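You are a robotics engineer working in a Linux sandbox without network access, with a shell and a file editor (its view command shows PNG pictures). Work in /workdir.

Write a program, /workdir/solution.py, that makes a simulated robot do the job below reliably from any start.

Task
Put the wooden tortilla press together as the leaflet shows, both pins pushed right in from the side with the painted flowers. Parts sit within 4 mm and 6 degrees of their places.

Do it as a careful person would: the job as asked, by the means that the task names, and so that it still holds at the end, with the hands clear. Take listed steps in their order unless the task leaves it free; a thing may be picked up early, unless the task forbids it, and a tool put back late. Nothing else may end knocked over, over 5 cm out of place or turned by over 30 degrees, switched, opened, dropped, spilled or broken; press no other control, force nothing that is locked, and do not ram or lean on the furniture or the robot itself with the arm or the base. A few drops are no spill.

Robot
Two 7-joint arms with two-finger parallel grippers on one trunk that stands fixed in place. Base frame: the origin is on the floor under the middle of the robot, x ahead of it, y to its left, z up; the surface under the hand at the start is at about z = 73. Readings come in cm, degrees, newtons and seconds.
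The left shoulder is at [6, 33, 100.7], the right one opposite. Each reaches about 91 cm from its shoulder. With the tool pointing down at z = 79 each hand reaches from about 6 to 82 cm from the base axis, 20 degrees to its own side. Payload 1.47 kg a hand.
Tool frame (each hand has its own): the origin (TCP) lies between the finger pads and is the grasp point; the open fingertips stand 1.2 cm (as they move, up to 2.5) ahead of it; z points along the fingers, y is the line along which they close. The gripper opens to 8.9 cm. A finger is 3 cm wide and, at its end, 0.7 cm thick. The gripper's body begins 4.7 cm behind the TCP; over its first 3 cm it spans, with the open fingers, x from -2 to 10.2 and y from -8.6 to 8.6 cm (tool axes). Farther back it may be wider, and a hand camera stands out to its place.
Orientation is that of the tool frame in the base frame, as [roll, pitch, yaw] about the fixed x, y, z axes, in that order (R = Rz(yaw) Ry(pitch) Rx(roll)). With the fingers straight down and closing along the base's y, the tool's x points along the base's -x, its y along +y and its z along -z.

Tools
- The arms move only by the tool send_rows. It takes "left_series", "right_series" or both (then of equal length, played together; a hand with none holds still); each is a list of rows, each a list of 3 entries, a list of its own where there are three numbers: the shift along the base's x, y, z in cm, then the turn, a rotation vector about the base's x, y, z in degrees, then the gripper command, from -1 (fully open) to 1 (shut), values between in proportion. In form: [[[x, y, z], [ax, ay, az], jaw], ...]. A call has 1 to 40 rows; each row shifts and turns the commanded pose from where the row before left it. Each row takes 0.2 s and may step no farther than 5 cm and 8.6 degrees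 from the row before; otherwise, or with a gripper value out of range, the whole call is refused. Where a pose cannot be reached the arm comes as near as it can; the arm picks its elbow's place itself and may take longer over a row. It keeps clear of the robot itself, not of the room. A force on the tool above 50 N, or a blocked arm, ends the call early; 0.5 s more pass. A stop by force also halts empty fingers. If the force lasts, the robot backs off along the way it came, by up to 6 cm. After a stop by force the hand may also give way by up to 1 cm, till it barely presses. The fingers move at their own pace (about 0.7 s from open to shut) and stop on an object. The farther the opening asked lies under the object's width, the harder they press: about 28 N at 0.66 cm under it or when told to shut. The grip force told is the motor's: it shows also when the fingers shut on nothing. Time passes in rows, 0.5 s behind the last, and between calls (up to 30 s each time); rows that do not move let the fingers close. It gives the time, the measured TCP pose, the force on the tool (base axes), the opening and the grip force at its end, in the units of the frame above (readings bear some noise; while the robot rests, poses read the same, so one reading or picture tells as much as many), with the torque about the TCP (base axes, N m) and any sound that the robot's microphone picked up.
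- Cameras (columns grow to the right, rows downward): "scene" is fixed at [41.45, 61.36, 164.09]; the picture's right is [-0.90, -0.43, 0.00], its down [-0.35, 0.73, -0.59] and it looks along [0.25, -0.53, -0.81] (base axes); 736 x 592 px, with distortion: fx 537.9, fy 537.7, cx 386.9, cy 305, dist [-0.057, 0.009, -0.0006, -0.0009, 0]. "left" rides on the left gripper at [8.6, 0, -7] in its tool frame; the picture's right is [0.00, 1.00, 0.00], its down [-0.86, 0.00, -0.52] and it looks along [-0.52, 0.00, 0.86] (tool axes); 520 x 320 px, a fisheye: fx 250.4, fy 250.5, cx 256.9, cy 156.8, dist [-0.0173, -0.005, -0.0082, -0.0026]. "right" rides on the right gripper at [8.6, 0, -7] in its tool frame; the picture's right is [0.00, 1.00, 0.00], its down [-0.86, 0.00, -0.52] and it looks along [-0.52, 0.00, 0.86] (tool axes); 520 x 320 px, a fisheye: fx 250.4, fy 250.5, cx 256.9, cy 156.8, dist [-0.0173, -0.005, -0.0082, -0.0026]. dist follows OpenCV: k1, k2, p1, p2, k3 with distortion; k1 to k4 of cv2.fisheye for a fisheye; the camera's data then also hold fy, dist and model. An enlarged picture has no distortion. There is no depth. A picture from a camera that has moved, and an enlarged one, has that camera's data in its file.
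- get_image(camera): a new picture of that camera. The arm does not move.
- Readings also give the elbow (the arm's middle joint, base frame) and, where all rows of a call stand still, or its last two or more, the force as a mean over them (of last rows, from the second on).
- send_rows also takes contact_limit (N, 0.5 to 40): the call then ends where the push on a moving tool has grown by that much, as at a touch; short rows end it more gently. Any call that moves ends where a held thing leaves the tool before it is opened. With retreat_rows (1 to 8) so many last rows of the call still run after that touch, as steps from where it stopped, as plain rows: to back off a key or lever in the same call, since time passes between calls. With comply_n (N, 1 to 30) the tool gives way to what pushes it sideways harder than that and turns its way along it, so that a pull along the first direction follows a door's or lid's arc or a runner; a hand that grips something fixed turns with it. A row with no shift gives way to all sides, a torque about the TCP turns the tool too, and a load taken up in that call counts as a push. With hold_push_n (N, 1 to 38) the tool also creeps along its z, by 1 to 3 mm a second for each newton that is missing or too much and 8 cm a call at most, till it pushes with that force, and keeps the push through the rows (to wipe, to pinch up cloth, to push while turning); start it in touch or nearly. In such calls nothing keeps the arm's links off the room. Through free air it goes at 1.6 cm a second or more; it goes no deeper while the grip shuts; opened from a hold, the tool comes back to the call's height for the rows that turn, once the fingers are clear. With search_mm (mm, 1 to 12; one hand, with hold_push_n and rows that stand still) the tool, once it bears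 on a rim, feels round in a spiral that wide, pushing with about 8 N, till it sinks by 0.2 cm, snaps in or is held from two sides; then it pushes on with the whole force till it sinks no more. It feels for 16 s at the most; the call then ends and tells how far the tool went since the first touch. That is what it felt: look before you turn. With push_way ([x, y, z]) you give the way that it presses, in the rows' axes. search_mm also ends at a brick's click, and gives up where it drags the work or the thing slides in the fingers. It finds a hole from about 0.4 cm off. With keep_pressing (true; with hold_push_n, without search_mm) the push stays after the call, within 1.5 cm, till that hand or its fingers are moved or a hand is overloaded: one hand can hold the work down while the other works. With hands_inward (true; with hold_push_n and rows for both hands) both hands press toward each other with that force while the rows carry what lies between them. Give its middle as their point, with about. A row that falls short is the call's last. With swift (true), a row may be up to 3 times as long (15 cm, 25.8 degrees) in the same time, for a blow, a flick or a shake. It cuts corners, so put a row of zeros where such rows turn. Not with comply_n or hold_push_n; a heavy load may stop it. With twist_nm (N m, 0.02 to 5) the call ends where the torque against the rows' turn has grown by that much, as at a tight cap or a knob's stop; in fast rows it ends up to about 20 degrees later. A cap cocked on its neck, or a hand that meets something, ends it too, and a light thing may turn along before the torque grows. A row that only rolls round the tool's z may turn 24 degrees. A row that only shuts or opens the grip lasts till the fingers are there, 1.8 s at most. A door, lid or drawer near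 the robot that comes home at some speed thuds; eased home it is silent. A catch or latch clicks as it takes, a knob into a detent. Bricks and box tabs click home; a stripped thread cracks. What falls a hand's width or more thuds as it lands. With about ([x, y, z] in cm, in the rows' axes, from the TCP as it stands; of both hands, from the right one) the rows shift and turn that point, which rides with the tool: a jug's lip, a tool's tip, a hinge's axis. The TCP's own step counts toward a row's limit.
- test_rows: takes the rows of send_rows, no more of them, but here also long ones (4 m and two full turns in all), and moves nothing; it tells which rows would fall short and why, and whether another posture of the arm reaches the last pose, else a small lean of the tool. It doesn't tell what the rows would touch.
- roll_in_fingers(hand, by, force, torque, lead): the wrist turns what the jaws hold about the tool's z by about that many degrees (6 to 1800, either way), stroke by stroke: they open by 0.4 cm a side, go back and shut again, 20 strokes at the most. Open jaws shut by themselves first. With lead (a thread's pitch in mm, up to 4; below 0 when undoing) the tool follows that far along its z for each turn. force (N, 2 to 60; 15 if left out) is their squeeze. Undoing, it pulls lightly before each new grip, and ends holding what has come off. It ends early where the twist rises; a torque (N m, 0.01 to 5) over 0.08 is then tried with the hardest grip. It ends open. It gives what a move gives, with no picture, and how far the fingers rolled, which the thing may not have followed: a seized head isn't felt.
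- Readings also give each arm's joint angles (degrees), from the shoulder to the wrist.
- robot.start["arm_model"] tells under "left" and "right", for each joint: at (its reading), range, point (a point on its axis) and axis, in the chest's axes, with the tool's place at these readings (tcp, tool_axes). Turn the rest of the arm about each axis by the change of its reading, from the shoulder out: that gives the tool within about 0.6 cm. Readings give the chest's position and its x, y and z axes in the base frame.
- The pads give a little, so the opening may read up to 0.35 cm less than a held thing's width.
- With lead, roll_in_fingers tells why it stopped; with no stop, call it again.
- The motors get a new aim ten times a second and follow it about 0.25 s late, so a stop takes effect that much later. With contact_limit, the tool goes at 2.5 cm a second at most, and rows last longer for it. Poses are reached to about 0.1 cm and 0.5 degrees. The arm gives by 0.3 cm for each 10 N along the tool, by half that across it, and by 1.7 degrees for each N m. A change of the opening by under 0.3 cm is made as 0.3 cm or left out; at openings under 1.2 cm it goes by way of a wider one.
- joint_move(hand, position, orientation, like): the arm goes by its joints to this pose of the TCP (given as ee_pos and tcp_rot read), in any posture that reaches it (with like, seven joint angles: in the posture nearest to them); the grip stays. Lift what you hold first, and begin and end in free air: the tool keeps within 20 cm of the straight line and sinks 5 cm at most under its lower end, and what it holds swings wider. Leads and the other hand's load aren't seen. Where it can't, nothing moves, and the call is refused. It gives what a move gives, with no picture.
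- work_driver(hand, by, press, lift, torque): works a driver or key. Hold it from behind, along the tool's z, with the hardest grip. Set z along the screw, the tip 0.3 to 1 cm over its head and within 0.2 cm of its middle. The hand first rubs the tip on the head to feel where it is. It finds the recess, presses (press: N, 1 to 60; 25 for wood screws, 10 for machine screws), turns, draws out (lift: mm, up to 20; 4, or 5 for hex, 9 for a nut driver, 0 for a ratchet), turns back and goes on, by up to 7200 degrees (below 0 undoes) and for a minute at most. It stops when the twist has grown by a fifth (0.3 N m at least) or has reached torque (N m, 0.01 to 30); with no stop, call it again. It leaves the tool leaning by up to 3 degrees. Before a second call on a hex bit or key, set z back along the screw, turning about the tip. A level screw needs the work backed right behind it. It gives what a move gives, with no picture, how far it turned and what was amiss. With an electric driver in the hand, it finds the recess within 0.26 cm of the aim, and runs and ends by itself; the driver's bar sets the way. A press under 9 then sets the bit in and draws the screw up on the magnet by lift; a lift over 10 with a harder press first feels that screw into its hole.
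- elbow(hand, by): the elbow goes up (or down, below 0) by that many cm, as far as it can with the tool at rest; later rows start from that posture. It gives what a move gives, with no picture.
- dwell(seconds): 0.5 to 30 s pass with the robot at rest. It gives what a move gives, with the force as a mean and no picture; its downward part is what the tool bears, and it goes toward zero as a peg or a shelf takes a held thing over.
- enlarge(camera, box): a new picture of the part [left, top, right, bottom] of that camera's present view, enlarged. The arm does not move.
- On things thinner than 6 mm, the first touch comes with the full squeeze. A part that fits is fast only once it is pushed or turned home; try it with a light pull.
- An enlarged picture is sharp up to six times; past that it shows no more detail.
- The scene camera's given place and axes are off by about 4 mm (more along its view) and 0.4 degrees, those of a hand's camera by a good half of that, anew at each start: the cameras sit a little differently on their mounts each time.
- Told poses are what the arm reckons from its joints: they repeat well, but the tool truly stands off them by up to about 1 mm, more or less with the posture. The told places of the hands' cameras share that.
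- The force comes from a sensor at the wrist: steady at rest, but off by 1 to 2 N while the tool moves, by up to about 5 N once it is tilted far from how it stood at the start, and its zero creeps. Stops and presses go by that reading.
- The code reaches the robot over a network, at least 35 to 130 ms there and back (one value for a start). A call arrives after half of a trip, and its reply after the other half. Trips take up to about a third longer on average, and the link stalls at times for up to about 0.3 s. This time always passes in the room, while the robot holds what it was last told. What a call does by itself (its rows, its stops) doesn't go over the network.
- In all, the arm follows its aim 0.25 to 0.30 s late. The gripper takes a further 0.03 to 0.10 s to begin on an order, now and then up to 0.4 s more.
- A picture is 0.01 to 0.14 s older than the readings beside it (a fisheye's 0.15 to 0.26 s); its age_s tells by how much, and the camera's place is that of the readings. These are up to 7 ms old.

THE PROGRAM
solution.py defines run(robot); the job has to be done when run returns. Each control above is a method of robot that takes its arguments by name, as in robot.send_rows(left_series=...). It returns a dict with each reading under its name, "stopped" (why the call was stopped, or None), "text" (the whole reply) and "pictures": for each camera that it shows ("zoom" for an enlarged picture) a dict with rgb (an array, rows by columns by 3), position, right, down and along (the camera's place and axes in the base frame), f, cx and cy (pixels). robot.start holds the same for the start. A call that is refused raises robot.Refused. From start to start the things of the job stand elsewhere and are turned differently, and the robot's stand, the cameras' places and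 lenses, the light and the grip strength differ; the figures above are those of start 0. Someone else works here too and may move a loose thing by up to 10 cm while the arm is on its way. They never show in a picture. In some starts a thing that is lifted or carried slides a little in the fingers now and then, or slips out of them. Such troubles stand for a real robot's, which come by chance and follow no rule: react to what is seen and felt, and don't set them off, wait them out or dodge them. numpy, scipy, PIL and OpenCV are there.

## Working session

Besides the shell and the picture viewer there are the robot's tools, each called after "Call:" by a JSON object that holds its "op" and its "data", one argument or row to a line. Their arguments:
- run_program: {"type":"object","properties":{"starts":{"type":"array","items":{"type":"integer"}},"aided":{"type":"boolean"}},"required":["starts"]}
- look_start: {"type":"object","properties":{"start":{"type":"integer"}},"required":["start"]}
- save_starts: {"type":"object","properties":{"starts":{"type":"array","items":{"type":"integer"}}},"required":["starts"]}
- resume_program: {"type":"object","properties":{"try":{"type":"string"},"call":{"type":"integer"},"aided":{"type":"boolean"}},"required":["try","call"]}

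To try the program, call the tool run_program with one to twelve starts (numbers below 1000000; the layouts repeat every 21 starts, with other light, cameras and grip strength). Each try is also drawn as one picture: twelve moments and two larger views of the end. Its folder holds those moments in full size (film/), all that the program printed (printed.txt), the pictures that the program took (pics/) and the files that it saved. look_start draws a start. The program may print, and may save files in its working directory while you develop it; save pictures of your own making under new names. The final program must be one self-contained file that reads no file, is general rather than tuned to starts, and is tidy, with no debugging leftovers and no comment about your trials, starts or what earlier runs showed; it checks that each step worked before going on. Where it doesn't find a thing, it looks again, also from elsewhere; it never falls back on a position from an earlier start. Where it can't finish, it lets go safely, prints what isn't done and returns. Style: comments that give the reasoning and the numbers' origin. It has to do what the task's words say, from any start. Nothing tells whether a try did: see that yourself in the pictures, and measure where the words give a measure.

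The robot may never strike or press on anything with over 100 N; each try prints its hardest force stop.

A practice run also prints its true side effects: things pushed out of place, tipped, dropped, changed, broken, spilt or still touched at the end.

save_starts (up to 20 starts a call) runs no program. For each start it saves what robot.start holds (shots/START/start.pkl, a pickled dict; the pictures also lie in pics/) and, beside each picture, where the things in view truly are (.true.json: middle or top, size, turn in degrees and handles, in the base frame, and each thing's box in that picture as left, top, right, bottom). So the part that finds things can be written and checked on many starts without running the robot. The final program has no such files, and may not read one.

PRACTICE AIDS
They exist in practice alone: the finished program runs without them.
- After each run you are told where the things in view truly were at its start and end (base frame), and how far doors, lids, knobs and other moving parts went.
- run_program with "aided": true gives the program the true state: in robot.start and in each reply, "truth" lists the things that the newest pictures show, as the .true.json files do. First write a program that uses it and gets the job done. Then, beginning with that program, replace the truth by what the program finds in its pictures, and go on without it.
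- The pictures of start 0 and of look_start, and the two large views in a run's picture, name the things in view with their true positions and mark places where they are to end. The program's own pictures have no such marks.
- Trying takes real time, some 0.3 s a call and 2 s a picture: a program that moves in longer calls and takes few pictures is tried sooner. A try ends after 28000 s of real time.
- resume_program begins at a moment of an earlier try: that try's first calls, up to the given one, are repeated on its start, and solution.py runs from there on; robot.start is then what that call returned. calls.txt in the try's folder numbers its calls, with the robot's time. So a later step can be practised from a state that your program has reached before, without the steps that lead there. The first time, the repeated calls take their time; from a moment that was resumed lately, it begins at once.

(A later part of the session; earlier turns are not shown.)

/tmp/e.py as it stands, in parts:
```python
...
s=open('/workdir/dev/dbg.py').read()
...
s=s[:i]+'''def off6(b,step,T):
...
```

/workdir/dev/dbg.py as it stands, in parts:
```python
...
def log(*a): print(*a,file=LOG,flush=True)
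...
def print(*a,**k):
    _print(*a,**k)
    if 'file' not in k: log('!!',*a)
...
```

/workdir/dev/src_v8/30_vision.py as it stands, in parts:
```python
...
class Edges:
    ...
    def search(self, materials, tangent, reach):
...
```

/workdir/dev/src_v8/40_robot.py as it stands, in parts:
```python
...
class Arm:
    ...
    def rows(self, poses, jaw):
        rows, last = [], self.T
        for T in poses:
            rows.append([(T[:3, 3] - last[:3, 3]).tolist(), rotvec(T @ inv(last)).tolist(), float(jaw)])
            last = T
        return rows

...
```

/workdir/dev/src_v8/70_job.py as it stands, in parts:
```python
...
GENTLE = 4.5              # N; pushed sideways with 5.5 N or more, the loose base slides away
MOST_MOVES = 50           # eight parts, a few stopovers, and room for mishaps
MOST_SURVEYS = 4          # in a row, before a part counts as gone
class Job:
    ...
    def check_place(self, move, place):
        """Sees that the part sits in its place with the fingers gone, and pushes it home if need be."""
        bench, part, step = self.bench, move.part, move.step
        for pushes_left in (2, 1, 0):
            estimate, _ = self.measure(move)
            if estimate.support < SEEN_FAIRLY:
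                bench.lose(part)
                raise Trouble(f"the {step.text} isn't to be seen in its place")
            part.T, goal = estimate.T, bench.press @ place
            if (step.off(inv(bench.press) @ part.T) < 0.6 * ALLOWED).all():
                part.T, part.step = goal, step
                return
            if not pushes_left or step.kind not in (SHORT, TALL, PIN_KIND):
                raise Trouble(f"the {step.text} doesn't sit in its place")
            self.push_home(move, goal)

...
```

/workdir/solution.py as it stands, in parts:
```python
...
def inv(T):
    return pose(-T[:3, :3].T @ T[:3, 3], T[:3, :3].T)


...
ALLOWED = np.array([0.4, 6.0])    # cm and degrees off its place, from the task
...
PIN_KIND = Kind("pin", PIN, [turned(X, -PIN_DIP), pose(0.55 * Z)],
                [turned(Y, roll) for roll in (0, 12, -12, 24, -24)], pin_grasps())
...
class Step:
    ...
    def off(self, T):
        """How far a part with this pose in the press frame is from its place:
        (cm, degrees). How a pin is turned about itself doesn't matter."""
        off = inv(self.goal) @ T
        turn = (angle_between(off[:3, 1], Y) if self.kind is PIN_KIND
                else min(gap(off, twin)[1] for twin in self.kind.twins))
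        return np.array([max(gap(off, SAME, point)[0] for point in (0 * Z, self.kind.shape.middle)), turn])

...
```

```bash
cd /workdir; cat dev/src/50_find.py dev/src/60_bench.py
```

```text
# --------------------------------------------------------------------------
# Finding things: a colour's visual hull, a template on it, then the edge fit
# --------------------------------------------------------------------------

TABLE_TOP = 73.0                       # from the robot's description; the fit refines it
CELL = 0.6                             # a third of a post's thickness
FIELD = np.array([[14, -72, TABLE_TOP - 1.5], [100, 72, TABLE_TOP + 16]])     # all that the arms reach


class Hull:
    """Grids over the field, with values from 0 to 1, for one material.

    Possible: all views that see the cell show the material there.
    Sure: the same, without those where a known thing of that colour stands behind it.
    Edges: by how much more the views show an edge there than round about."""

    def __init__(self, views, material, bodies, floors=()):
        size = np.ceil((FIELD[1] - FIELD[0]) / CELL).astype(int)
        points = FIELD[0] + CELL * np.indices(size).reshape(3, -1).T
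        maps = [view.maps[material] for view in views]
        hits = sum(np.prod(view.lookup(image, points), 0) for view, image in zip(views, maps))
        likely = np.flatnonzero((hits > 1.5) & (points[:, 2] > TABLE_TOP))
        for shape, T in [*bodies, *floors]:
            likely = likely[shape.distances(apply(inv(T), points[likely]), 0.5) > 0]
        points, alike = points[likely], [body for body in bodies if body[0].material == material]

        def grid(values):
            return np.bincount(likely, values, size.prod()).reshape(size).astype(np.float32)

        values, seen = look_up(views, maps, points, bodies)
        telling = [view.unhidden(points + 40 * unit(points - view.T[:3, 3]), alike) for view in views]
        unrefuted = np.exp(-0.5 * ((1 - values) * seen).sum(0))
        self.possible, self.sure = (grid(np.minimum((values * counts).sum(0) / 3, 1) * unrefuted)
                                    for counts in (seen, seen * telling))
        # An edge is a step in brightness of a quarter or so, within five pixels.
        near = np.ones((5, 5))
        steps = [soft(cv2.morphologyEx(np.log(view.image.mean(2) + 10), cv2.MORPH_GRADIENT, near) - 0.25, 0.3)
                 * cv2.dilate(image, near) for view, image in zip(views, maps)]
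        edges = grid((look_up(views, steps, points, None)[0] * seen).sum(0) / (seen.sum(0) + 2))
        self.edges = edges - uniform_filter(edges, 5)

    def clear(self, shape, T):
        cells = np.argwhere(self.possible > 0)
        cells = tuple(cells[shape.distances(apply(inv(T), FIELD[0] + CELL * cells)) < 1].T)
        self.possible[cells] = self.sure[cells] = 0


def resting_poses(hull, shape, rest, count):
    """The poses, resting that way at any yaw, in which the shape fills the hull best, with their scores."""
    inside, around = shape.template
    anchor = inside[np.argmin(np.linalg.norm(inside - inside.mean(0), axis=1))]
    big = shape.radius > 10
    cells = np.argwhere(hull.sure > 0.3)
    cells = cells[(cells[:, :2] % (1 + big) == 0).all(1)]
    if not len(cells):
        return []
    pad = int(2 * shape.radius / CELL) + 4
    padded = np.pad(hull.sure, pad)
    strides = np.array(padded.strides) // padded.itemsize
    index = ((cells + pad) @ strides)[:, None]
    turns = [turned(Z, yaw) @ rest for yaw in range(0, 360, 5 if big else 15)]

    def filling(points, turn):
        return padded.ravel()[index + np.round(apply(turn, points - anchor) / CELL).astype(int) @ strides].mean(1)

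    scores = np.array([filling(inside, turn) - filling(around, turn) for turn in turns])
    best, found = scores.max(0), []
    while best.max() > 0.1 and len(found) < count:
        k = best.argmax()
        found.append((best[k], shifted(turns[scores[:, k].argmax()] @ pose(-anchor), FIELD[0] + CELL * cells[k])))
        best[np.linalg.norm((cells - cells[k])[:, :2], axis=1) * CELL < 1.5] = 0
    return found


def leaning_poses(hull, shape, rests):
    """After a fall a part may lean any way, even on a thing of its own colour, where only
    its edges give it away. This tries poses at random, and lets the best ones climb."""
    rng, cells, tries = np.random.default_rng(0), np.argwhere(hull.possible > 0.5), 30000
    if not len(cells):
        return []
    sharp = (np.abs((shape.face_a * shape.face_b).sum(1)) < 0.5) & shape.face_b.any(1)
    terms = [(hull.possible, shape.template[0][:60], 1), (hull.possible, shape.template[1][:80], -0.5),
             (hull.edges, rng.permutation(shape.points[sharp])[:120], 4)]

    def score(at, turns):
        total = 0
        for grid, points, weight in terms:
            index = np.rint((turns @ (points - shape.middle).T + (at - FIELD[0])[:, :, None]) / CELL).astype(np.int32)
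            total += weight * grid.take(np.ravel_multi_index(index.swapaxes(0, 1), grid.shape, "clip")).mean(1)
        return total

    def random_turns(spread, count):
        return Rotation.from_rotvec(rng.normal(0, spread, (count, 3)), degrees=True).as_matrix()

    at = FIELD[0] + CELL * rng.choice(cells, tries)
    turns = random_turns((0, 0, 360), tries) @ random_turns((14, 14, 0), tries) @ rng.choice(rests, tries)[:, :3, :3]
    scores = score(at, turns)
    best = np.argsort(-scores)[:400]
    at, turns, scores = at[best], turns[best], scores[best]
    for stride in np.geomspace(1.2, 0.15, 300):
        new_at, new_turns = at + rng.normal(0, stride, at.shape), random_turns(4 * stride, len(at)) @ turns
        new_scores = score(new_at, new_turns)
        better = new_scores > scores
        at[better], turns[better], scores[better] = new_at[better], new_turns[better], new_scores[better]
    found = []
    for k in np.argsort(-scores):
        T = pose(at[k], turns[k]) @ pose(-shape.middle)
        if len(found) < 6 and all((np.array(gap(T, other, shape.middle)) > (1.2, 7)).any() for other in found):
            found.append(T)
    return found


def pin_poses(views, hull, bodies):
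    """A pin's head is a red blob, and its shaft a bright grey ridge that runs out from it."""
    ridges = [view.maps[MIRROR] * soft(cv2.morphologyEx(grey, cv2.MORPH_TOPHAT, np.ones((9, 9))) / grey - 0.12, 0.2)
              for view in views for grey in [view.image.mean(2) + 10]]
    found = []
    for head in better_half(resting_poses(hull, PIN_HEAD, SAME, 4)):
        poses = [pose(apply(head, PIN_HEAD.middle), Z * yaw) @ turned(X, pitch) @ pose(-PIN_HEAD.middle)
                 for yaw in range(0, 360, 3) for pitch in PIN_DIP * np.arange(-10, 11)]
        # The gleam lies on the shaft's upper side.
        points = np.vstack([apply(T, np.outer(np.linspace(1, 7, 12), Y) + 0.35 * Z) for T in poses])
        values, seen = look_up(views, ridges, points, bodies)
        scores = ((values * seen).sum(0) / (seen.sum(0) + 1)).reshape(len(poses), -1).mean(1)
        found.append((scores.max(), poses[scores.argmax()]))
    return found


def rough_poses(views, hull, kind, bodies):
    """Yields lists of poses to start a fit from, the likeliest list first."""
    if kind is PIN_KIND:
        yield better_half(pin_poses(views, hull, bodies))
    else:
        yield better_half([found for k, rest in enumerate(kind.rests[:3])
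                           for found in resting_poses(hull, kind.shape, rest, 2 if k else 5)])
        yield leaning_poses(hull, kind.shape, kind.rests)


def fits(views, shape, poses, bodies, reach=0.6, also=()):
    """Fits the shape from each of the poses; the result that agrees best comes first."""
    estimates = [loose(shape, T, 0.6, (4, 4, 12)) for T in poses]
    for estimate in estimates:
        fit(views, [estimate], bodies, reach, also)
    return sorted(estimates, key=lambda estimate: -estimate.support)


def refit(views, shape, T, bodies, shift, turn):
    """Fits a shape whose pose is nearly known. A wide search can catch on
    like edges behind it, a narrow one can fall short, so the best one counts."""
    estimates = []
    for reach in (0.1, 0.22, 0.45):
        estimates.append(loose(shape, T, shift, turn))
        fit(views, estimates[-1:], bodies, reach)
    return max(estimates, key=lambda estimate: estimate.support)


def better_half(scored_poses):
    best = max([score for score, _ in scored_poses], default=0)
    return [T for score, T in scored_poses if score > 0.5 * best]


def learn_white(views, points, bodies, share):
    """Sets each camera's white from that share of the points which is brightest."""
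    for camera in {view.camera for view in views}:
        rgb = np.vstack([values[seen] for values, seen in
                         (view.lookup(view.image, points, bodies) for view in views if view.camera is camera)])
        if len(rgb) > 100:
            camera.white = np.median(chroma(rgb[rgb.min(1) >= np.quantile(rgb.min(1), 1 - share)]), 0)


# --------------------------------------------------------------------------
# What is known of the bench, and the ways across it
# --------------------------------------------------------------------------

# Tool places and yaws for the left hand, mirrored for the right: over the near
# table, the board's front and its far corner, outwards from the middle, inwards
# from the side, and twice back over the table's near edge. They are 12 cm and more
# above the tallest part, and nearly all of the table is in three or more pictures.
SURVEY = [((37, 22, 100), 15), ((52, 14, 97), 20), ((66, 35, 98), 25), ((65, 11, 97), 85), ((66, 42, 98), 255),
          ((42, 14, 99), 190), ((36, 28, 99), 235)]
SEEN_WELL = 0.45          # true fits have 0.6 to 0.9 of support, false ones up to 0.3
SEEN_FAIRLY = 0.35        # seen at a low angle, the varnish mirrors the room and hides the colour


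class Bench:
    def __init__(self, rig):
        self.rig = rig
        self.site = None          # the base's frame with y away from the robot,
        self.press = None         # and with y away from the flowers
        self.parts = [Part(step.kind) for step in STEPS]
        self.surveys = 0
        self.changed = True       # something isn't where it was thought to be

    def lose(self, part):
        part.T, part.step, self.changed = None, None, True

    def floors(self):
        return [(TABLE, self.site), (BOARD, self.site), (BASE, self.press)]

    def level(self, points):
        """The height of the floor under each point."""
        levels = np.zeros(len(points))
        for shape, T in self.floors():
            low, high, local = shape.corners.min(0), shape.corners.max(0), apply(inv(T), points)
            levels[((local > low) & (local < high))[:, :2].all(1)] = T[2, 3] + high[2]
        return levels

    def things(self, *without):
        """All that stands on the table and the board."""
        if self.site is None:
            return []
        for arm in self.rig.arms:
            if arm.load:
                arm.load.T = arm.T @ arm.grip
        return ([(FITTINGS, self.site), (LEAFLET, self.site @ LEAFLET_PLACE)]
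                + [(part.shape, part.T) for part in self.parts if part.T is not None and part not in without])

    def screens(self, *without):
        """All that can hide something from a camera."""
        return [(BASE, self.press)] + self.things(*without)

    def loose_parts(self):
        return [part for part in self.parts if part.step is None and part.T is not None]

    def open_steps(self):
        return [step for step in STEPS if all(part.step is not step for part in self.parts)]

    def hinge(self, step):
        """The parts, in their order, that are already at the same end of the base as a step's."""
        return [part for other in STEPS[:STEPS.index(step)] for part in self.parts
                if part.step is other and other.goal[0, 3] == step.goal[0, 3]]

    def move_press(self, T):
        for part in self.parts:
            if part.step:
                part.T = T @ inv(self.press) @ part.T
        self.press = T

    # ---- moving about

    def travel(self, arm, goal, opening=None):
        """Up, across and down, as low as is safe, so that nothing could fall far.
        The fingers narrow on the way, but spread only at its end."""
        spread = opening is not None and opening > arm.opening + 0.3
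        for poses in self.routes(arm, goal):
            if arm.reaches(poses):
                stopped = arm.follow(poses + [goal] * 2, None if spread else opening)
                if stopped:
                    raise Trouble(f"the {arm.name} arm stopped on its way: {stopped}")
                arm.raise_elbow()
                if gap(arm.T, goal)[0] > 1:
                    arm.failures.append(goal)
                    raise Trouble(f"the {arm.name} arm fell short")
                if spread:
                    arm.fingers(opening)
                return
        arm.failures.append(goal)
        raise Trouble(f"the {arm.name} arm finds no way")

    def routes(self, arm, goal):
        start = arm.T
        bodies = self.floors() + self.things(arm.load) if self.site is not None else []
        moving = [(hand_shape(round(arm.opening, 1)), SAME)] + ([(arm.load.shape, arm.grip)] if arm.load else [])

        def room(T):
            return min([2.0] + [d for shape, held in moving for d in clearances(shape, T @ held, bodies)])

        enough = min(room(start), room(goal)) - 0.1
        awkward = []
        for height in np.arange(max(start[2, 3], goal[2, 3]), 112, 3.0):
            up, over = (arm.pulled_in(shifted(T, (height - T[2, 3]) * Z)) for T in (start, goal))
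            direct = arm.sweep([up, over, goal])
            middle = direct[len(direct) // 2]
            upright = arm.pulled_in(tool_pose([*middle[:2, 3], height], swing_and_yaw(middle)[1]))
            for poses in (direct, arm.sweep([up, upright, over, goal])):
                if all(room(T) >= enough for T in poses):
                    if (arm.posture(poses)[1] > 12).all():
                        yield poses
                    else:
                        awkward.append(poses)
        yield from awkward

    def park(self, arm):
        if gap(arm.T, arm.park)[0] > 2:
            try:
                self.travel(arm, arm.park, FULL_OPENING)
            except Trouble:
                # Hemmed in by the robot itself, the arm can still feel its way out, as near the line as it gets.
                arm.follow(arm.sweep([shifted(arm.T, (arm.park - arm.T)[2, 3] * Z), arm.park]), contact_limit=TOUCH)
                raise

    # ---- looking

    def survey(self):
        """Looks at the whole bench with all cameras, each time from other places."""
        aside = np.random.default_rng(self.surveys).uniform(-1, 1, 4) * [4, 7, 2, 10] * (self.surveys > 0)
        self.surveys += 1
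        views = []
        for arm in self.rig.arms:
            self.park(self.rig.other(arm))
            for (x, y, z), yaw in SURVEY:
                T = tool_pose(aside[:3] + (x, y * arm.side, z), (yaw + abs(aside[3])) * arm.side)
                self.travel(arm, arm.pulled_in(T), FULL_OPENING)
                views.append(self.rig.look(arm.name))
        self.park(arm)
        self.understand(views + [self.rig.look("scene")])

    def understand(self, views):
        first = self.site is None
        if first:
            self.find_site(views)
        else:
            self.find_base(views)
        self.confirm(views, self.loose_parts())
        self.find_missing(views)
        # Only now the parts in the press, as one that has fallen may be hiding them.
        if not self.confirm(views, [part for part in self.parts if part.step]):
            self.find_missing(views)
        if first:
            self.calibrate(views, 0.25)
            self.find_flowers(views)
        for part in self.loose_parts():
            self.settle(part)
        self.changed = False

    def find_missing(self, views):
        for step in self.open_steps():
            self.find_begun(step, views)
        hulls = {}
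        # Big parts first, as they hide the small ones.
        for part in sorted(self.parts, key=lambda part: -part.shape.radius):
            if part.T is None:
                material = part.shape.material
                if material not in hulls:
                    hulls[material] = Hull(views, material, self.screens(), self.floors())
                self.find(part, views, hulls[material])

    def find_site(self, views):
        """The board, with all that is fixed on it and behind it, is laid out round the base."""
        # It is the brightest thing in front of the robot.
        learn_white(views, np.array([(x, y, TABLE_TOP) for x in range(40, 86) for y in range(-40, 41)]), [], 0.2)
        self.find_base(views)
        self.site = self.press
        board = [(x, y, BOARD_Z) for x in range(-34, 35) for y in range(-18, 15)]
        learn_white(views, apply(self.site, board), self.screens(), 0.5)
        self.calibrate(views, 0.8)

    def find_base(self, views):
        """Looks for the base where it was, if it has been seen before, and then all over the bench."""
        last = self.press
        yaw = -90 if last is None else heading(last[:3, 0])

        def lay(T):
            # Of its two like ends, each stays on its side.
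            height = T[2, 3] if self.site is None else self.site[2, 3]
            self.move_press(pose([*T[:2, 3], height], Z * (yaw + wrap(2 * (heading(T[:3, 0]) - yaw)) / 2)))

        def fitted(T):
            lay(T)
            return fits(views, BASE, [self.press], self.things(), 1.0)

        found = [] if last is None else fitted(last)
        if not found or found[0].support < SEEN_WELL:
            for T in better_half(resting_poses(Hull(views, DARK, []), BASE, SAME, 4)):
                found += fitted(T)
        base = max(found, key=lambda estimate: estimate.support, default=None)
        if base is None or base.support < 0.3:
            self.move_press(last)
            raise Trouble("the base isn't to be seen")
        lay(base.T)

    def track_base(self, views, riders, wobbles):
        """Fits the base in close-ups together with parts that ride on it, and gives all their estimates."""
        def fitted(start, reach):
            # It can slide and turn on the board, but not rise or tip.
            self.move_press(pose([*start[:2, 3], self.site[2, 3]], Z * heading(start[:3, 0])))
            base = loose(BASE, self.press, (0.8 * reach, 0.8 * reach, 0.12), (0.15, 0.15, 3 * reach))
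            riding = {part: Estimate(part.T, 0.05, 0.6, shape=part.shape, carrier=base) for part in riders}
            for wobble in wobbles:
                wobble.move(-wobble.x)
            fit(views, [base, *riding.values()], self.things(*riders), reach, wobbles)
            return base, riding

        # If it has been shoved, a narrow search holds on to its long sides and misses the ends.
        wide = fitted(self.press, 2.0)[0]
        base, riding = fitted(self.press, 0.5)
        if wide.support > base.support + 0.05:
            base, riding = fitted(wide.T, 0.5)
        if base.support < 0.25:
            self.changed = True
            raise Trouble("the base has been moved")
        self.move_press(base.T)
        return base, riding

    def find_flowers(self, views):
        """They are cream on the dark wood, in the middle of one long side."""
        patch, shares = np.mgrid[-4.5:4.5:0.2, -8.62:-8:1, -2.2:-1.2:0.2].reshape(3, -1).T, []
        sides = [self.site, self.site @ turned(Z, 180)]
        for T in sides:
            values, seen = look_up(views, [view.maps[DARK] for view in views], apply(T, patch), self.screens())
            # A side that no camera sees counts as half-way between plain and painted.
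            shares.append((((1 - values) * seen).sum() + 0.25 * 50) / (seen.sum() + 50))
        self.press = sides[np.argmax(shares)]

    def find_begun(self, step, views):
        """Looks whether a lost part is in a step's place, wholly or part of the way."""
        part = next((part for part in self.parts if part.T is None and part.kind is step.kind), None)
        if part:
            poses = [self.press @ shifted(step.goal, -back * step.way) for back in np.arange(0, step.stroke)]
            best = fits(views, part.shape, poses, self.screens())[0]
            T = inv(self.press) @ best.T
            if best.support > SEEN_WELL and step.begun(T):
                part.T, part.step = best.T, step if (step.off(T) < 0.8 * ALLOWED).all() else None

    def calibrate(self, views, reach):
        """Fits the cameras' mounts together with everything that has been found."""
        base, board = (loose(shape, self.site, (0.5, 0.5, 0.3), (0.05, 0.05, 1)) for shape in (BASE, BOARD))
        parts = {part: loose(part.shape, part.T, 0.3, 2) for part in self.loose_parts()}
        fit(views, [base, board, *parts.values()], self.things(*parts), reach,
            [camera.mount for camera in self.rig.cameras.values()])
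        self.site = self.press = base.T
        for part, estimate in parts.items():
            part.T = estimate.T

    def find(self, part, views, hull):
        kind, best = part.kind, None
        for poses in rough_poses(views, hull, kind, self.screens()):
            roughs = fits(views, part.shape, poses, self.screens())
            for rough in sorted(roughs, key=lambda rough: not self.at_rest(part.shape, rough.T))[:4]:
                for estimate in fits(views, part.shape, [rough.T @ turn for turn in kind.lookalikes], self.screens()):
                    if (estimate.support > (best.support if best else SEEN_WELL)
                            and estimate.seen > 2 * part.shape.radius and self.at_rest(part.shape, estimate.T)):
                        best = estimate
                if best and best.support > 0.75:
                    break
            if best and best.support > 0.7:
                break
        if best:
            part.T = best.T
            hull.clear(part.shape, part.T)

    def settle(self, part):
        """Lays a part's pose flat if it's nearly so, since a fit is weakest in height and tilt.
        Tells whether it lies flat on one floor; across an edge it may be rolled or tilted."""
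        corners, middle = apply(part.T, part.kind.body.corners), apply(part.T, part.kind.body.middle)
        level, least = self.level([middle])[0], 0.6
        for rest in part.kind.rests:
            up = part.T[:3, :3] @ rest[2, :3]
            tilt = angle_between(up, Z)
            change = pose(middle, unit(np.cross(up, Z)) * tilt) @ pose(-middle)
            change[2, 3] += level + rest[2, 3] - apply(change @ part.T, part.shape.corners)[:, 2].min()
            moved = np.linalg.norm(apply(change, corners) - corners, axis=1).max()
            if moved < least and tilt < 7:
                least, flat = moved, change @ part.T
        one_floor = np.ptp(self.level(apply(part.T, part.shape.corners))) < 0.1
        if least < (0.6 if one_floor else 0.2):
            part.T = flat
        return one_floor and least < 0.6

    def at_rest(self, shape, T):
        """Whether a thing so placed bears on something, and runs into nothing."""
        bodies = self.floors() + self.things()
        room = clearances(shape, T, bodies)
        shared = max((body.distances(apply(inv(U) @ T, shape.template[0])) < 0).mean() for body, U in bodies)
        return (min(room) > -0.6 and shared < 0.2
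                and any(d < 0.6 for d, (body, _) in zip(room, bodies) if body is not LEAFLET))

    def confirm(self, views, parts):
        """Tells whether the parts are where they were, and forgets those that are seen not to be."""
        for part in parts:
            estimate = loose(part.shape, part.T, 0.15, 1.5)
            fit(views, [estimate], self.screens(part), 0.25)
            if estimate.seen > 2 * part.shape.radius and estimate.support < 0.25:
                self.lose(part)
        return all(part.T is not None for part in parts)
```

```bash
cd /workdir; cat dev/src/65_plan.py
```

```text
# --------------------------------------------------------------------------
# Choosing the hand and the grasp, with stopovers where no one grasp will do
# --------------------------------------------------------------------------

HOVER = 7.0               # the hand looks from this far above its grasp
REGRASP = 2.5             # what a stopover costs, on the scale of Arm.strain
MAX_TILT = 55
# Places (x, y) from the base: on the table and the board before it, and on the base itself.
STOPOVERS = [(x, -31) for x in (-24, -12, 0, 12, 24)] + [(-26, -9), (-20, -14.5), (-6, -14.5), (8, -14.5), (0, 0)]
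OUT_OF_THE_WAY = [(x, y) for x in (-38, -27, 27, 38) for y in (-25, -31)]


class Move:
    """One hand takes a part and puts it somewhere: into the press, if step is set.
    Entry is how the hand comes in; with no width, it only drags the part."""

    def __init__(self, cost, part, arm, entry, to, step):
        self.cost, self.part, self.arm, self.entry, self.to, self.step = cost, part, arm, entry, to, step
        self.origin, self.grasp = part.T, entry.squared
        self.grips = [inv(self.grasp.T)]       # the part in the tool frame as taken, and as last seen to have slid


class Planner:
    def __init__(self, bench):
        self.bench, self.arms = bench, bench.rig.arms

    def next_move(self, step):
        """The first move towards doing the step; it may be one that clears the way."""
        bench = self.bench
        goals = [bench.press @ step.goal @ twin for twin in step.kind.twins]
        parts = [part for part in bench.loose_parts() if part.kind is step.kind]
        approach = [(step.kind.shape, bench.press @ shifted(step.goal, -back * step.way))
                    for back in (0, step.stroke + 2)]
        blocking = [part for part in bench.loose_parts() if min(clearances(part.shape, part.T, approach)) < 0.6]
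        if len(blocking) == 1 and blocking[0] in parts:
            parts, blocking = blocking, []
        if blocking:
            move = self.clearing(blocking)
        elif step.kind is LEVER_KIND and abs(parts[0].T[2, 1]) > 0.7:
            # It lies on its side. Let go 52 degrees over, it falls on: it would balance at 41.
            tipped = [turned(X, roll) for roll in (38, -38, 142, -142)]
            move = self.cheapest(parts, [shifted(T, 0.7 * Z) for T in self.resting(parts[0], STOPOVERS, tipped)], None)
        else:
            # Perhaps a neighbour leaves no room for the hand.
            near = [apply(T, step.kind.shape.middle) for T in goals[:1] + [part.T for part in parts]]
            others = [other for other in bench.loose_parts() if other not in parts and other.shape.distances(
                apply(inv(other.T), near), 15).min() < 15]
            move = self.cheapest(parts, goals, step) or self.clearing(
                other for other in others if self.cheapest(parts, goals, step, other))
        for part in blocking or parts:
            move = move or self.dragging(part)
        if move is None:
            bench.changed = True
            raise Trouble(f"there is no way to take the {step.kind.name}")
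        return move

    def clearing(self, parts):
        """A move that takes the first of the parts that can be taken out of the way."""
        moves = (self.cheapest([part], self.resting(part, OUT_OF_THE_WAY + STOPOVERS[:5]), None) for part in parts)
        return next(filter(None, moves), None)

    def dragging(self, part):
        """Where no grasp is left, the shut fingers press on the part and draw it to where there is one."""
        bench, bodies = self.bench, self.bench.floors() + self.bench.things(part)
        skin, middle = apply(part.T, part.shape.skin), apply(part.T, part.kind.body.middle)
        top = np.r_[middle[:2], skin[np.linalg.norm((skin - middle)[:, :2], axis=1) < 1, 2].max()]
        presses = []
        for yaw, lean in itertools.product(range(0, 360, 45), (0, 15, 30, 45)):
            tool = tool_pose(0 * Z, yaw, -lean * Y)
            corners = apply(tool, hand_shape(0).corners)
            tips = corners[corners[:, 2] < corners[:, 2].min() + 0.2].mean(0)
            presses.append(Grasp(inv(part.T) @ shifted(tool, top - tips), 0))
        moves, enough = [], min(clearances(part.shape, shifted(part.T, 0.3 * Z), bodies)) - 0.25
        for angle in range(0, 360, 15):
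            stops = (shifted(part.T, apply(turned(Z, angle), length * X)) for length in range(1, 10))
            free = list(itertools.takewhile(
                lambda T: min(clearances(part.shape, shifted(T, 0.3 * Z), bodies)) > enough, stops))
            for stop in free[2::3]:
                cost, k = self.best_hold(part, [part.T, stop], presses)
                if cost < np.inf:
                    # If it can't be taken there either, nearer to the robot is better.
                    cost += min(self.best_hold(part, [stop], part.kind.grasps)[0], 10) + (stop - part.T)[0, 3] / 5
                    moves.append(Move(cost, part, self.arms[k // len(presses)], presses[k % len(presses)], stop, None))
        return min(moves, key=lambda move: move.cost, default=None)

    def best_hold(self, part, stops, grasps):
        """The cost and the index of the best arm and grasp that will do at all the stops."""
        cost = sum(self.effort(part, stop, grasps) for stop in stops)
        for k in np.argsort(cost)[:np.isfinite(cost).sum()]:
            crowding = sum(self.crowding(part, stop, grasps[k % len(grasps)]) for stop in stops)
            if crowding < np.inf:
                return cost[k] + crowding, k
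        return np.inf, None

    def cheapest(self, parts, goals, step, ignored=None):
        best = None
        for stopovers in ([], STOPOVERS):
            for part in parts:
                limit = best.cost if best else np.inf
                if limit > REGRASP * (1 + bool(stopovers)):
                    best = self.search(part, part.kind.grasps, goals, stopovers, step, ignored, limit) or best
        for part in parts:
            awkward = [] if best else self.awkward_grasps(part, ignored)
            if awkward:
                best = self.search(part, part.kind.grasps + awkward, goals, STOPOVERS, step, ignored, np.inf)
        return best

    def awkward_grasps(self, part, ignored):
        """The best of the grasps that are left for a part that lies far out or hard by
        something. It will turn between the closing pads if they come in askew."""
        grasps = [grasp.askew(roll, yaw) for grasp in part.kind.all_grasps if (part.T @ grasp.T)[2, 2] < -0.4
                  for roll in (0, -11, 11, -22, 22) for yaw in (0, -16, 16, -32, 32)]
        cost = self.effort(part, part.T, grasps).reshape(2, -1).min(0) if grasps else []
        possible = (grasps[k] for k in np.argsort(cost)[:np.isfinite(cost).sum()])
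        return list(itertools.islice((grasp for grasp in possible if grasp.bites(part.shape)
                                      and self.crowding(part, part.T, grasp, None, ignored) < np.inf), 20))

    def cost_as_held(self, move, stop, step=None):
        """The cost of bringing the part to a stop as it sits in the fingers now."""
        grasp = Grasp(inv(move.arm.grip), move.grasp.width)
        cost = self.effort(move.part, stop, [grasp])[self.arms.index(move.arm)]
        return cost + self.crowding(move.part, stop, grasp, step) if cost < np.inf else cost

    def place_to_leave(self, move):
        """The best place near by for a part that can't go where it was to go."""
        stops = [move.origin] + self.resting(move.part, STOPOVERS + OUT_OF_THE_WAY)
        costs = [self.cost_as_held(move, stop) + np.dot(gap(stop, move.part.T), (1 / 20, 1 / 90)) for stop in stops]
        return stops[np.argmin(costs)] if min(costs) < np.inf else None

    def resting(self, part, places, rests=None):
        """The poses in which the part could be left at these places."""
        bench, shape, found = self.bench, part.shape, []
        things = bench.things(part)
        for place, rest, yaw in itertools.product(places, rests or part.kind.rests, range(0, 360, 30)):
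            T = bench.site @ pose((*place, 0), Z * yaw) @ rest @ pose(-shape.middle)
            corners = apply(T, shape.corners)
            levels = bench.level(corners + 1.5 * unit(corners - apply(T, shape.middle)))
            T = shifted(T, (levels[0] - corners[:, 2].min()) * Z)
            if np.ptp(levels) < 0.1 and not rest[2, 3] and min(clearances(shape, T, things)) > 2.4:
                found.append(T)
        return found

    def effort(self, part, stop, grasps):
        """The cost of holding the part at a stop, for each arm and grasp, neighbours aside."""
        tools = stop @ np.array([grasp.T for grasp in grasps])
        tilt = np.degrees(np.arccos(-tools[:, 2, 2].clip(-1, 1)))
        lowest = (stop[2] @ np.array([grasp.outline for grasp in grasps])).min(1)
        usable = np.flatnonzero((tilt < MAX_TILT) & (lowest > self.bench.level([apply(stop, part.shape.middle)]) + 0.2))
        cost, tools = np.full((2, len(grasps)), np.inf), tools[usable]
        for k, arm in enumerate(self.arms if len(usable) else ()):
            strain = np.maximum(arm.strain(tools), arm.strain(pose(HOVER * Z) @ tools))
            cost[k, usable] = strain + (tilt[usable] / 40) ** 2 + [grasps[i].cost / 2 for i in usable]
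        return cost.ravel()

    def crowding(self, part, stop, grasp, step=None, ignored=None):
        """The cost of the neighbours along the hand's way in and out; infinite if it would touch."""
        bench, hand, tool = self.bench, hand_shape(grasp.width + SLACK), stop @ grasp.T
        way = [raised(tool, height) for height in np.arange(0, HOVER + 1, 2.4)]
        if step:
            way += [shifted(tool, bench.press[:3, :3] @ step.way * -back) for back in (2, 5, step.stroke + 2)]
        if min(clearances(hand, tool, bench.floors())) < 0.2:
            return np.inf
        room, things = 2.0, bench.things(part, ignored)
        for T in way:
            room = min(room, *clearances(hand, T, things))
            if room < 0.35:
                return np.inf
        return 0.3 / room - 0.15

    def search(self, part, grasps, goals, stopovers, step, ignored, limit):
        """The first move of the cheapest chain, if that costs less than the limit.
        Neighbours are slow to check, so only the best chain's are, till it holds."""
        stops = [part.T] + goals + self.resting(part, stopovers)
        at = [grasps] + [[grasp.squared for grasp in grasps]] * (len(stops) - 1)
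        last = np.isin(np.arange(len(stops)), 1 + np.arange(len(goals)))
        cost = np.array([self.effort(part, stop, held) for stop, held in zip(stops, at)])
        cost[last] += np.tile([grasp.squared.fitting if step else 0 for grasp in grasps], 2)
        checked = set()
        while len(checked) < 1500:
            remaining = np.where(last, 0, np.inf)
            for _ in range(3 if stopovers else 1):
                arriving = cost + remaining[:, None]
                leaving = cost + arriving.min(0) + REGRASP
                remaining = np.where(last, 0, leaving.min(1))
            if remaining[0] >= limit:
                break
            chain, stop = [], 0
            while not last[stop]:
                hold = leaving[stop].argmin()
                chain.append((stop, hold))
                stop = arriving[:, hold].argmin()
                chain.append((stop, hold))
            if checked.issuperset(chain):
                stop, hold = chain[1]
                return Move(remaining[0], part, self.arms[hold // len(grasps)], grasps[hold % len(grasps)],
                            stops[stop], step if last[stop] else None)
            for stop, hold in set(chain) - checked:
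                both = hold % len(grasps) + np.array([0, len(grasps)])
                cost[stop, both] += self.crowding(part, stops[stop], at[stop][both[0]], step if last[stop] else None, ignored)
                checked.update((stop, k) for k in both)
        return None
```

```bash
cd /workdir; cat > dev/pins.py <<'EOF'
import sys,re
for d in sys.argv[1:]:
    cur=None; out=[]; last=[]
    for l in open(d+'/log.txt'):
        if l.startswith('== '): cur='pin' in l.split(':')[0] and 'final' in l; rows=[]
        elif cur and 'send_rows' in l: rows.append(l)
        elif cur and 'free off' in l:
            v=[float(x) for x in re.search(r'free off \[(.*?)\]',l)[1].split()]
            feed=[r for r in rows if 'contact_limit' in r][-1]
            F=[float(x) for x in re.search(r' F \[(.*?)\]',feed)[1].split()]
            out.append('%5.2f (Fx %4.1f %s n%s)'%(v[1],F[0],'stop' if 'STOP' in feed else 'end ',re.search(r' n(\d+)',feed)[1]))
    print(d[5:],*out)
EOF
python3 dev/pins.py runs/029_* runs/031_* runs/032_*; grep -A32 "^== lever's pin" runs/032_start3016/log.txt | cut -c1-230
```

```text
029_start2100 -0.04 (Fx -1.0 stop n31) -0.08 (Fx -0.2 end  n31)
029_start2101  0.01 (Fx -0.7 stop n30) -0.04 (Fx -2.3 end  n31)
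029_start2102  0.04 (Fx -1.6 stop n31) -0.05 (Fx -1.0 end  n31)
029_start2103 -0.04 (Fx -1.7 stop n30) -0.02 (Fx -4.4 end  n30)
029_start2104  0.02 (Fx -1.2 end  n31) -0.03 (Fx -0.1 end  n30)
029_start2105 -0.06 (Fx -1.9 end  n31) -0.03 (Fx -0.7 end  n30)
029_start2106  0.06 (Fx -0.7 stop n30) -0.04 (Fx  0.0 end  n30)
029_start2107 -0.07 (Fx -2.4 end  n31) -0.01 (Fx  0.1 end  n31)
029_start2108  0.01 (Fx  0.5 stop n30) -0.05 (Fx  0.1 end  n31)
029_start2109  0.06 (Fx -0.4 stop n31) -0.05 (Fx -2.6 end  n30)
031_start2112  0.00 (Fx -0.6 stop n31) -0.02 (Fx -1.0 end  n31)
031_start2113  0.04 (Fx -2.1 end  n31) -0.01 (Fx -1.7 end  n31)
031_start2114  0.01 (Fx -1.1 stop n30) -0.03 (Fx -0.6 end  n31)
031_start2118  0.04 (Fx -3.6 end  n30) -0.02 (Fx -1.6 end  n31)
032_start3013  0.03 (Fx -3.8 end  n31) -0.03 (Fx -2.0 end  n31)
032_start3014 -0.44 (Fx -2.0 end  n33) -0.04 (Fx -5.3 end  n9) -0.03 (Fx  0.0 end  n31)
032_start3015 -0.13 (Fx -0.2 stop n31) -0.03 (Fx -1.6 end  n30)
032_start3016 -0.08 (Fx -0.5 stop n31) -0.08 (Fx -2.6 end  n30)
032_start3017  0.05 (Fx -0.6 stop n30) -0.10 (Fx -2.5 end  n30)
032_start3018 -0.05 (Fx  0.4 end  n30) -0.03 (Fx  0.1 end  n31)
032_start3019  0.05 (Fx -0.5 stop n31) -0.04 (Fx  0.1 end  n31)
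032_start3020 -0.12 (Fx -0.8 stop n31) -0.04 (Fx -2.1 end  n31)
032_start3021  0.06 (Fx -0.8 stop n30) -0.02 (Fx -1.2 end  n31)
032_start3022 -0.01 (Fx  0.4 end  n31) -0.02 (Fx  0.1 end  n31)
032_start3023  0.03 (Fx -0.1 stop n31) -0.03 (Fx -0.9 stop n30)
032_start3037  0.03 (Fx -0.4 stop n30) -0.03 (Fx -1.6 end  n30)
== lever's pin: pin right cost 1.7 w2.3 from [ 51.34 -32.26  75.67] to [ 62.4  -16.43  83.42] final tilt 0
   #300 t453 send_rows r n20 {} at [ 49.21 -32.3   83.83] F [ 0.2 -0.4 -0.3] M [ 0.06  0.04 -0.01] w 3.65 J [  7   4  -6 135   0  41   0]  
  confirm d044_conf.jpg pi:0.66/14
  close [ 51.35 -32.22  75.67] up [-0.  0.  1.] sup 0.66 moved [-0.04  0.01  0.    0.    0.   -0.46] err ?
   #303 t454 send_rows r n2 {} at [ 49.23 -32.19  82.91] F [ 0.  -0.2 -0.4] M [0.04 0.   0.  ] w 3.65 J [  7   6  -6 136   0  39   1]  
   #304 t458 send_rows r n6 {'contact_limit': 6.0} at [ 49.24 -32.22  76.84] F [ 0.2 -0.4 -0.6] M [ 0.06  0.02 -0.01] w 3.65 J [  6  14  -5 137   3  29  -2]  
   #305 t459 send_rows r n1 {} at [ 49.24 -32.22  76.85] F [-0.1 -0.2 -0.4] M [ 0.06 -0.01  0.  ] w 2.23 J [  6  14  -5 137   3  29  -2]  
   #306 t460 send_rows r n4 {} at [ 49.22 -32.26  80.88] F [ 0.  -0.2 -1.2] M [ 0.03  0.02 -0.01] w 2.23 J [  6   8  -5 136   1  36   0]  
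  load d045_load.jpg sup 0.68/20 [ 0.04 -0.05  0.01 -0.    0.09  0.27] err ?
  picked slip [ 0.04 -0.05  0.01 -0.    0.09  0.27]
   #310 t464 send_rows r n10 {} at [ 50.43 -16.47  87.61] F [ 0.1 -0.5 -1. ] M [ 0.07  0.04 -0.01] w 2.23 J [ 16   7   4 124   0  49  20]  
  meas d046 sup 0.70/40 base 0.66 slip [-0.06 -0.07  0.05  0.01  0.46  0.37] off [-0.05 -9.91  2.91  0.42  0.13  0.01] err ? [ 0.02 -0.02  0.02]0.8 [-0.01 -0.05  0.03]0.9 [-0.02  0.05  0.03]0.9
   #315 t470 send_rows r n6 {'contact_limit': 6.0} at [ 51.9  -16.59  84.7 ] F [-0.1 -0.3 -0.7] M [ 0.05  0.   -0.01] w 2.23 J [ 16  13   4 122  -1  46  20]  
  meas d047 sup 0.66/40 base 0.65 slip [-0.02 -0.05 -0.02 -0.01  0.43  0.35] off [ 0.08 -8.39  0.04 -0.22  0.04  0.07] err ? [ 0.01 -0.    0.04]0.9 [-0.   -0.02  0.04]0.9 [-0.01  0.08  0.04]0.9
   #320 t475 send_rows r n5 {'contact_limit': 6.0} at [ 51.92 -16.43  84.68] F [ 0.1 -0.2 -1.2] M [0.03 0.03 0.  ] w 2.23 J [ 16  13   4 122  -1  45  20]  
  meas d048 sup 0.67/40 base 0.65 slip [ 0.   -0.02  0.01 -0.01  0.32  0.34] off [-0.06 -8.36  0.01  0.1   0.16 -0.05] err ? [ 0.01 -0.01  0.02]0.8 [-0.   -0.03  0.03]0.9 [-0.02  0.08  0.03]0.9
   #325 t485 send_rows r n30 {'contact_limit': 4.5} at [ 60.59 -16.47  84.65] F [-2.6 -0.5 -0.5] M [ 0.03  0.05 -0.02] w 2.23 J [ 15  27   3 101  -2  52  18]  
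   #326 t486 send_rows r n1 {} at [ 60.67 -16.44  84.66] F [-0.5 -0.2 -0.4] M [ 0.04 -0.07 -0.01] w 3.6 J [ 15  27   3 101  -2  52  18]  
   #327 t488 send_rows r n6 {} at [ 59.65 -16.41  91.7 ] F [ 0.  -0.5 -0.8] M [0.07 0.01 0.  ] w 3.6 J [15 20  3 99 -2 61 18]  
  meas d049 sup 0.77/28 base 0.68 free off [-0.03 -0.08 -0.03  0.53 -0.22  0.18] err ? [0.01 0.09 0.05]0.9 [ 0.   -0.08  0.03]0.9 [-0.03  0.13  0.03]0.9
   #333 t497 send_rows r n32 {} at [ 30.91 -47.89 102.99] F [ 0.2 -0.5 -0.3] M [0.09 0.01 0.03] w 3.6 J [-21 -36 -32 141  23  80  72]  
   #334 t498 elbow r n0 {'hand': 'right', 'by': 25} at [ 30.94 -47.88 102.99] F [ 0.2 -0.6 -0.3] M [0.1  0.01 0.05] w 3.6 J [-42 -31 -16 140  31  86  64]  right hand out of reach, approached as far as the arm can: row 1
   #335 t500 send_rows r n1 {} at [ 30.93 -47.88 102.99] F [ 0.1 -0.5 -0.3] M [0.08 0.   0.02] w 8.83 J [-42 -31 -16 140  31  86  64]  
  confirm d050_conf.jpg sh:0.84/19 sh:0.92/4 pl:0.69/75 pi:0.76/17 ta:0.88/29 ta:0.91/19 le:0.79/77 pi:0.80/16
!! The press is together.
cpu 75.124813593
```

```bash
cd /workdir; grep -A42 "^== plate's pin" runs/032_start3014/log.txt | cut -c1-250 | tail -30; grep -A24 "^== plate's pin" runs/032_start3015/log.txt | cut -c1-250 | tail -9
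```

```text
  picked slip [-0.05  0.12 -0.07 -0.   -0.16 -0.28]
   #245 t427 send_rows r n16 {} at [50.23 10.67 84.82] F [-0.1  0.2 -1.2] M [-0.01  0.03  0.02] w 2.2 J [  38   31    5   98    9   44 -144]  
  meas d026 sup 0.78/31 base 0.46 slip [-0.16  0.06  0.05 -0.    1.01 -0.25] off [ 0.13 -9.99  2.77 -1.01 12.02  0.15] err ? [ 0.02 -0.01  0.02]0.8 [ 0.02 -0.01  0.02]0.9 [ 0.   -0.05  0.01]0.6
   #250 t431 send_rows r n6 {'contact_limit': 6.0} at [51.8  10.71 82.05] F [ 0.3  0.3 -1.3] M [-0.01  0.1   0.03] w 2.2 J [  37   35    5   96    8   41 -145]  
  meas d027 sup 0.74/30 base 0.49 slip [-0.15  0.05  0.    0.    1.26 -0.31] off [ 0.15 -8.33  0.01 -0.22 11.96  0.38] err ? [ 0.02 -0.01  0.01]0.8 [ 0.02 -0.01  0.02]0.8 [ 0.03 -0.03  0.  ]0.7
   #255 t435 send_rows r n6 {'contact_limit': 6.0} at [51.64 10.89 81.99] F [ 0.1  0.1 -1. ] M [0.01 0.08 0.02] w 2.2 J [  37   35    5   96    8   40 -144]  
  meas d028 sup 0.73/31 base 0.48 slip [-0.2   0.07 -0.01 -0.    1.33 -0.3 ] off [-0.02 -8.47 -0.05 -0.23 11.96 -0.22] err ? [ 0.02 -0.01  0.02]0.8 [ 0.01 -0.02  0.02]0.8 [ 0.03 -0.03  0.  ]0.7
   #260 t439 send_rows r n5 {'contact_limit': 6.0} at [51.73 10.8  82.03] F [ 0.2  0.  -1.5] M [0.03 0.08 0.02] w 2.2 J [  39   35    4   96    9   40 -144]  
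  meas d029 sup 0.73/31 base 0.46 slip [-0.17  0.1  -0.    0.    1.27 -0.32] off [ 0.05 -8.4   0.01  0.22 11.84 -0.06] err ? [ 0.02 -0.01  0.02]0.8 [ 0.02 -0.02  0.03]0.9 [ 0.03 -0.03  0.  ]0.7
   #265 t447 send_rows r n30 {'contact_limit': 4.5} at [59.25 10.83 82.18] F [1.  0.3 0.6] M [0.02 0.01 0.03] w 2.2 J [  34   46    4   76    8   49 -147] STOP stopped in row 27 (right hand): the force on the tool changed by as much as was asked; the
   #266 t454 send_rows r n33 {'contact_limit': 8} at [59.74 10.92 82.19] F [-2.  -0.8  3.5] M [0.   0.04 0.  ] w 2.2 J [  34   47    4   75    7   50 -147]  
   #267 t455 send_rows r n1 {} at [59.73 10.91 82.19] F [ 0.3  0.2 -0.6] M [0.   0.07 0.03] w 3.6 J [  34   47    4   75    7   50 -147]  
   #268 t457 send_rows r n6 {} at [58.81  9.38 88.78] F [ 0.1  0.3 -1. ] M [0.   0.04 0.02] w 3.6 J [  32   39    5   78    7   55 -147]  
  meas d030 sup 0.95/34 base 0.55 free off [-0.03 -0.44 -0.07 -0.54 11.95 -0.8 ] err ? [ 0.02 -0.02  0.02]0.8 [-0.01  0.02  0.01]0.7 [-0.03  0.02  0.01]0.7
   #273 t460 send_rows r n5 {} at [57.98 10.94 88.95] F [ 0.3  0.3 -0.5] M [-0.02  0.1   0.02] w 0.0 J [  33   41    6   74    7   58 -146]  
   #274 t464 send_rows r n6 {'contact_limit': 6.0} at [57.9  10.94 81.89] F [ 0.6  0.  -0.6] M [0.03 0.11 0.05] w 0.0 J [  33   45    7   78    6   49 -147]  
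   #275 t467 send_rows r n9 {'contact_limit': 11} at [58.99 10.97 81.98] F [-5.3 -1.1  0.5] M [0.02 0.18 0.03] w 0.0 J [  32   47    7   74    6   51 -147]  
   #276 t469 send_rows r n7 {} at [58.3  10.83 88.99] F [ 0.4  0.3 -0.7] M [-0.02  0.09  0.04] w 0.0 J [  34   41    5   74    7   58 -146]  
  meas d031 sup 0.87/29 base 0.52 free off [ 0.   -0.04 -0.06 -0.08 11.91 -0.24] err ? [-0.    0.02  0.04]0.8 [ 0.01 -0.03 -0.  ]0.8 [-0.03  0.1   0.01]0.6
== far tall post: tall post right cost 0.1 w1.8 from [ 75.61 -30.17  82.64] to [ 68.34 -11.44  83.49] final tilt 10
   #282 t474 send_rows r n17 {} at [ 75.45 -29.97  90.88] F [ 0.2  0.  -0.7] M [0.   0.06 0.01] w 0.0 J [  13   44  -14   66    3   63 -140]  
   #283 t475 send_rows r n1 {} at [ 75.45 -29.96  90.88] F [ 0.2  0.  -0.9] M [0.   0.05 0.01] w 3.08 J [  13   44  -14   66    3   63 -140]  
  confirm d032_conf.jpg ta:0.95/27 ta:0.97/23 le:0.98/56 pi:1.00/8
  close [ 75.65 -30.18  82.64] up [0. 0. 1.] sup 0.96 moved [-0.04 -0.02  0.    0.   -0.   -0.6 ] err ?
   #286 t477 send_rows r n2 {} at [ 75.48 -30.12  89.77] F [ 0.3 -0.1 -0.7] M [0.01 0.08 0.01] w 3.08 J [  13   44  -13   68    3   61 -140]  
   #287 t480 send_rows r n5 {'contact_limit': 6.0} at [ 75.5  -30.    83.81] F [ 0.1  0.  -0.5] M [0.01 0.05 0.03] w 3.08 J [  12   48  -12   71    3   54 -139]  
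   #288 t481 send_rows r n1 {} at [ 75.5  -29.99  83.83] F [ 0.3  0.1 -0.2] M [0.05 0.06 0.03] w 1.81 J [  12   48  -12   72    3   54 -139]  
   #289 t483 send_rows r n4 {} at [ 75.5  -30.06  87.84] F [ 0.2  0.2 -1.1] M [-0.02  0.05  0.02] w 1.81 J [  12   45  -12   69    2   59 -139]  
  load d033_load.jpg sup 0.96/23 [-0.    0.02  0.    0.25  0.16 -0.12] err ?
  picked slip [-0.    0.02  0.    0.25  0.16 -0.12]
   #201 t334 send_rows l n1 {} at [60.05 15.97 82.26] F [-0.2  0.  -0.3] M [ 0.01 -0.04  0.  ] w 3.59 J [   1   24   18  114  -19   34 -148]  
   #202 t336 send_rows l n6 {} at [59.   16.01 89.21] F [-0.3  0.  -0.7] M [ 0.01 -0.06  0.  ] w 3.59 J [  -2   16   22  114  -13   42 -152]  
  meas d026 sup 0.79/34 base 0.76 free off [-0.02 -0.13 -0.02  0.87 -0.02 -0.11] err ? [-0.   -0.    0.01]0.5 [-0.02 -0.07 -0.01]0.6 [0.04 0.08 0.02]0.7
== far tall post: tall post right cost 0.1 w1.8 from [ 74.24 -27.13  82.54] to [68.32 -6.55 83.5 ] final tilt 10
   #208 t346 send_rows l n40 {} at [ 38.53  39.41 103.02] F [-0.2 -0.3  0.3] M [ 0.08 -0.03  0.03] w 3.59 J [-38 -36   5 144  37  73  -2]  
   #209 t350 send_rows l n16 {} at [ 31.08  47.83 102.97] F [-0.5 -0.6  0. ] M [ 0.07 -0.07  0.07] w 3.59 J [-59 -29  -2 140  36  90  58]  
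   #210 t351 send_rows l n1 {} at [ 31.09  47.83 102.97] F [-0.5 -0.7  0.1] M [ 0.09 -0.06  0.07] w 8.89 J [-59 -29  -2 140  36  90  58]  
   #212 t356 send_rows r n21 {} at [ 74.03 -27.25  90.72] F [ 0.6 -0.3  0.4] M [0.05 0.08 0.03] w 3.07 J [ -3  40   9  73   0  60 142]  
  confirm d027_conf.jpg pi:1.00/8 ta:0.81/37 ta:0.93/20 le:0.95/57
```

```bash
cd /workdir; python3 - <<'EOF'
p='dev/src/70_job.py'; s=open(p).read()
old="""            if (step.off(inv(bench.press) @ part.T) < 0.6 * ALLOWED).all():
                part.T, part.step = goal, step
"""
new="""            # A pin is to be right in, so it gets one push even for less than the task allows.
            proud = step.kind is PIN_KIND and pushes_left == 2 and (inv(part.T) @ goal)[1, 3] > FLUSH
            if not proud and (step.off(inv(bench.press) @ part.T) < 0.6 * ALLOWED).all():
                part.T, part.step = goal, step
"""
assert old in s; s=s.replace(old,new)
old="""MOST_MOVES = 50 """
new="""FLUSH = 0.1               # cm; the close-ups can't tell a smaller gap under a pin's head from none
MOST_MOVES = 50 """
assert old in s; s=s.replace(old,new)
open(p,'w').write(s)
EOF
echo "
FLUSH=-1" > dev/x_flush.py; python3 dev/build.py dev/dbg.py dev/x_flush.py; python3 -c "import ast;ast.parse(open('solution.py').read())"; tail -3 solution.py
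```

```text
    log('cpu',time.process_time()-t0)

FLUSH=-1
```

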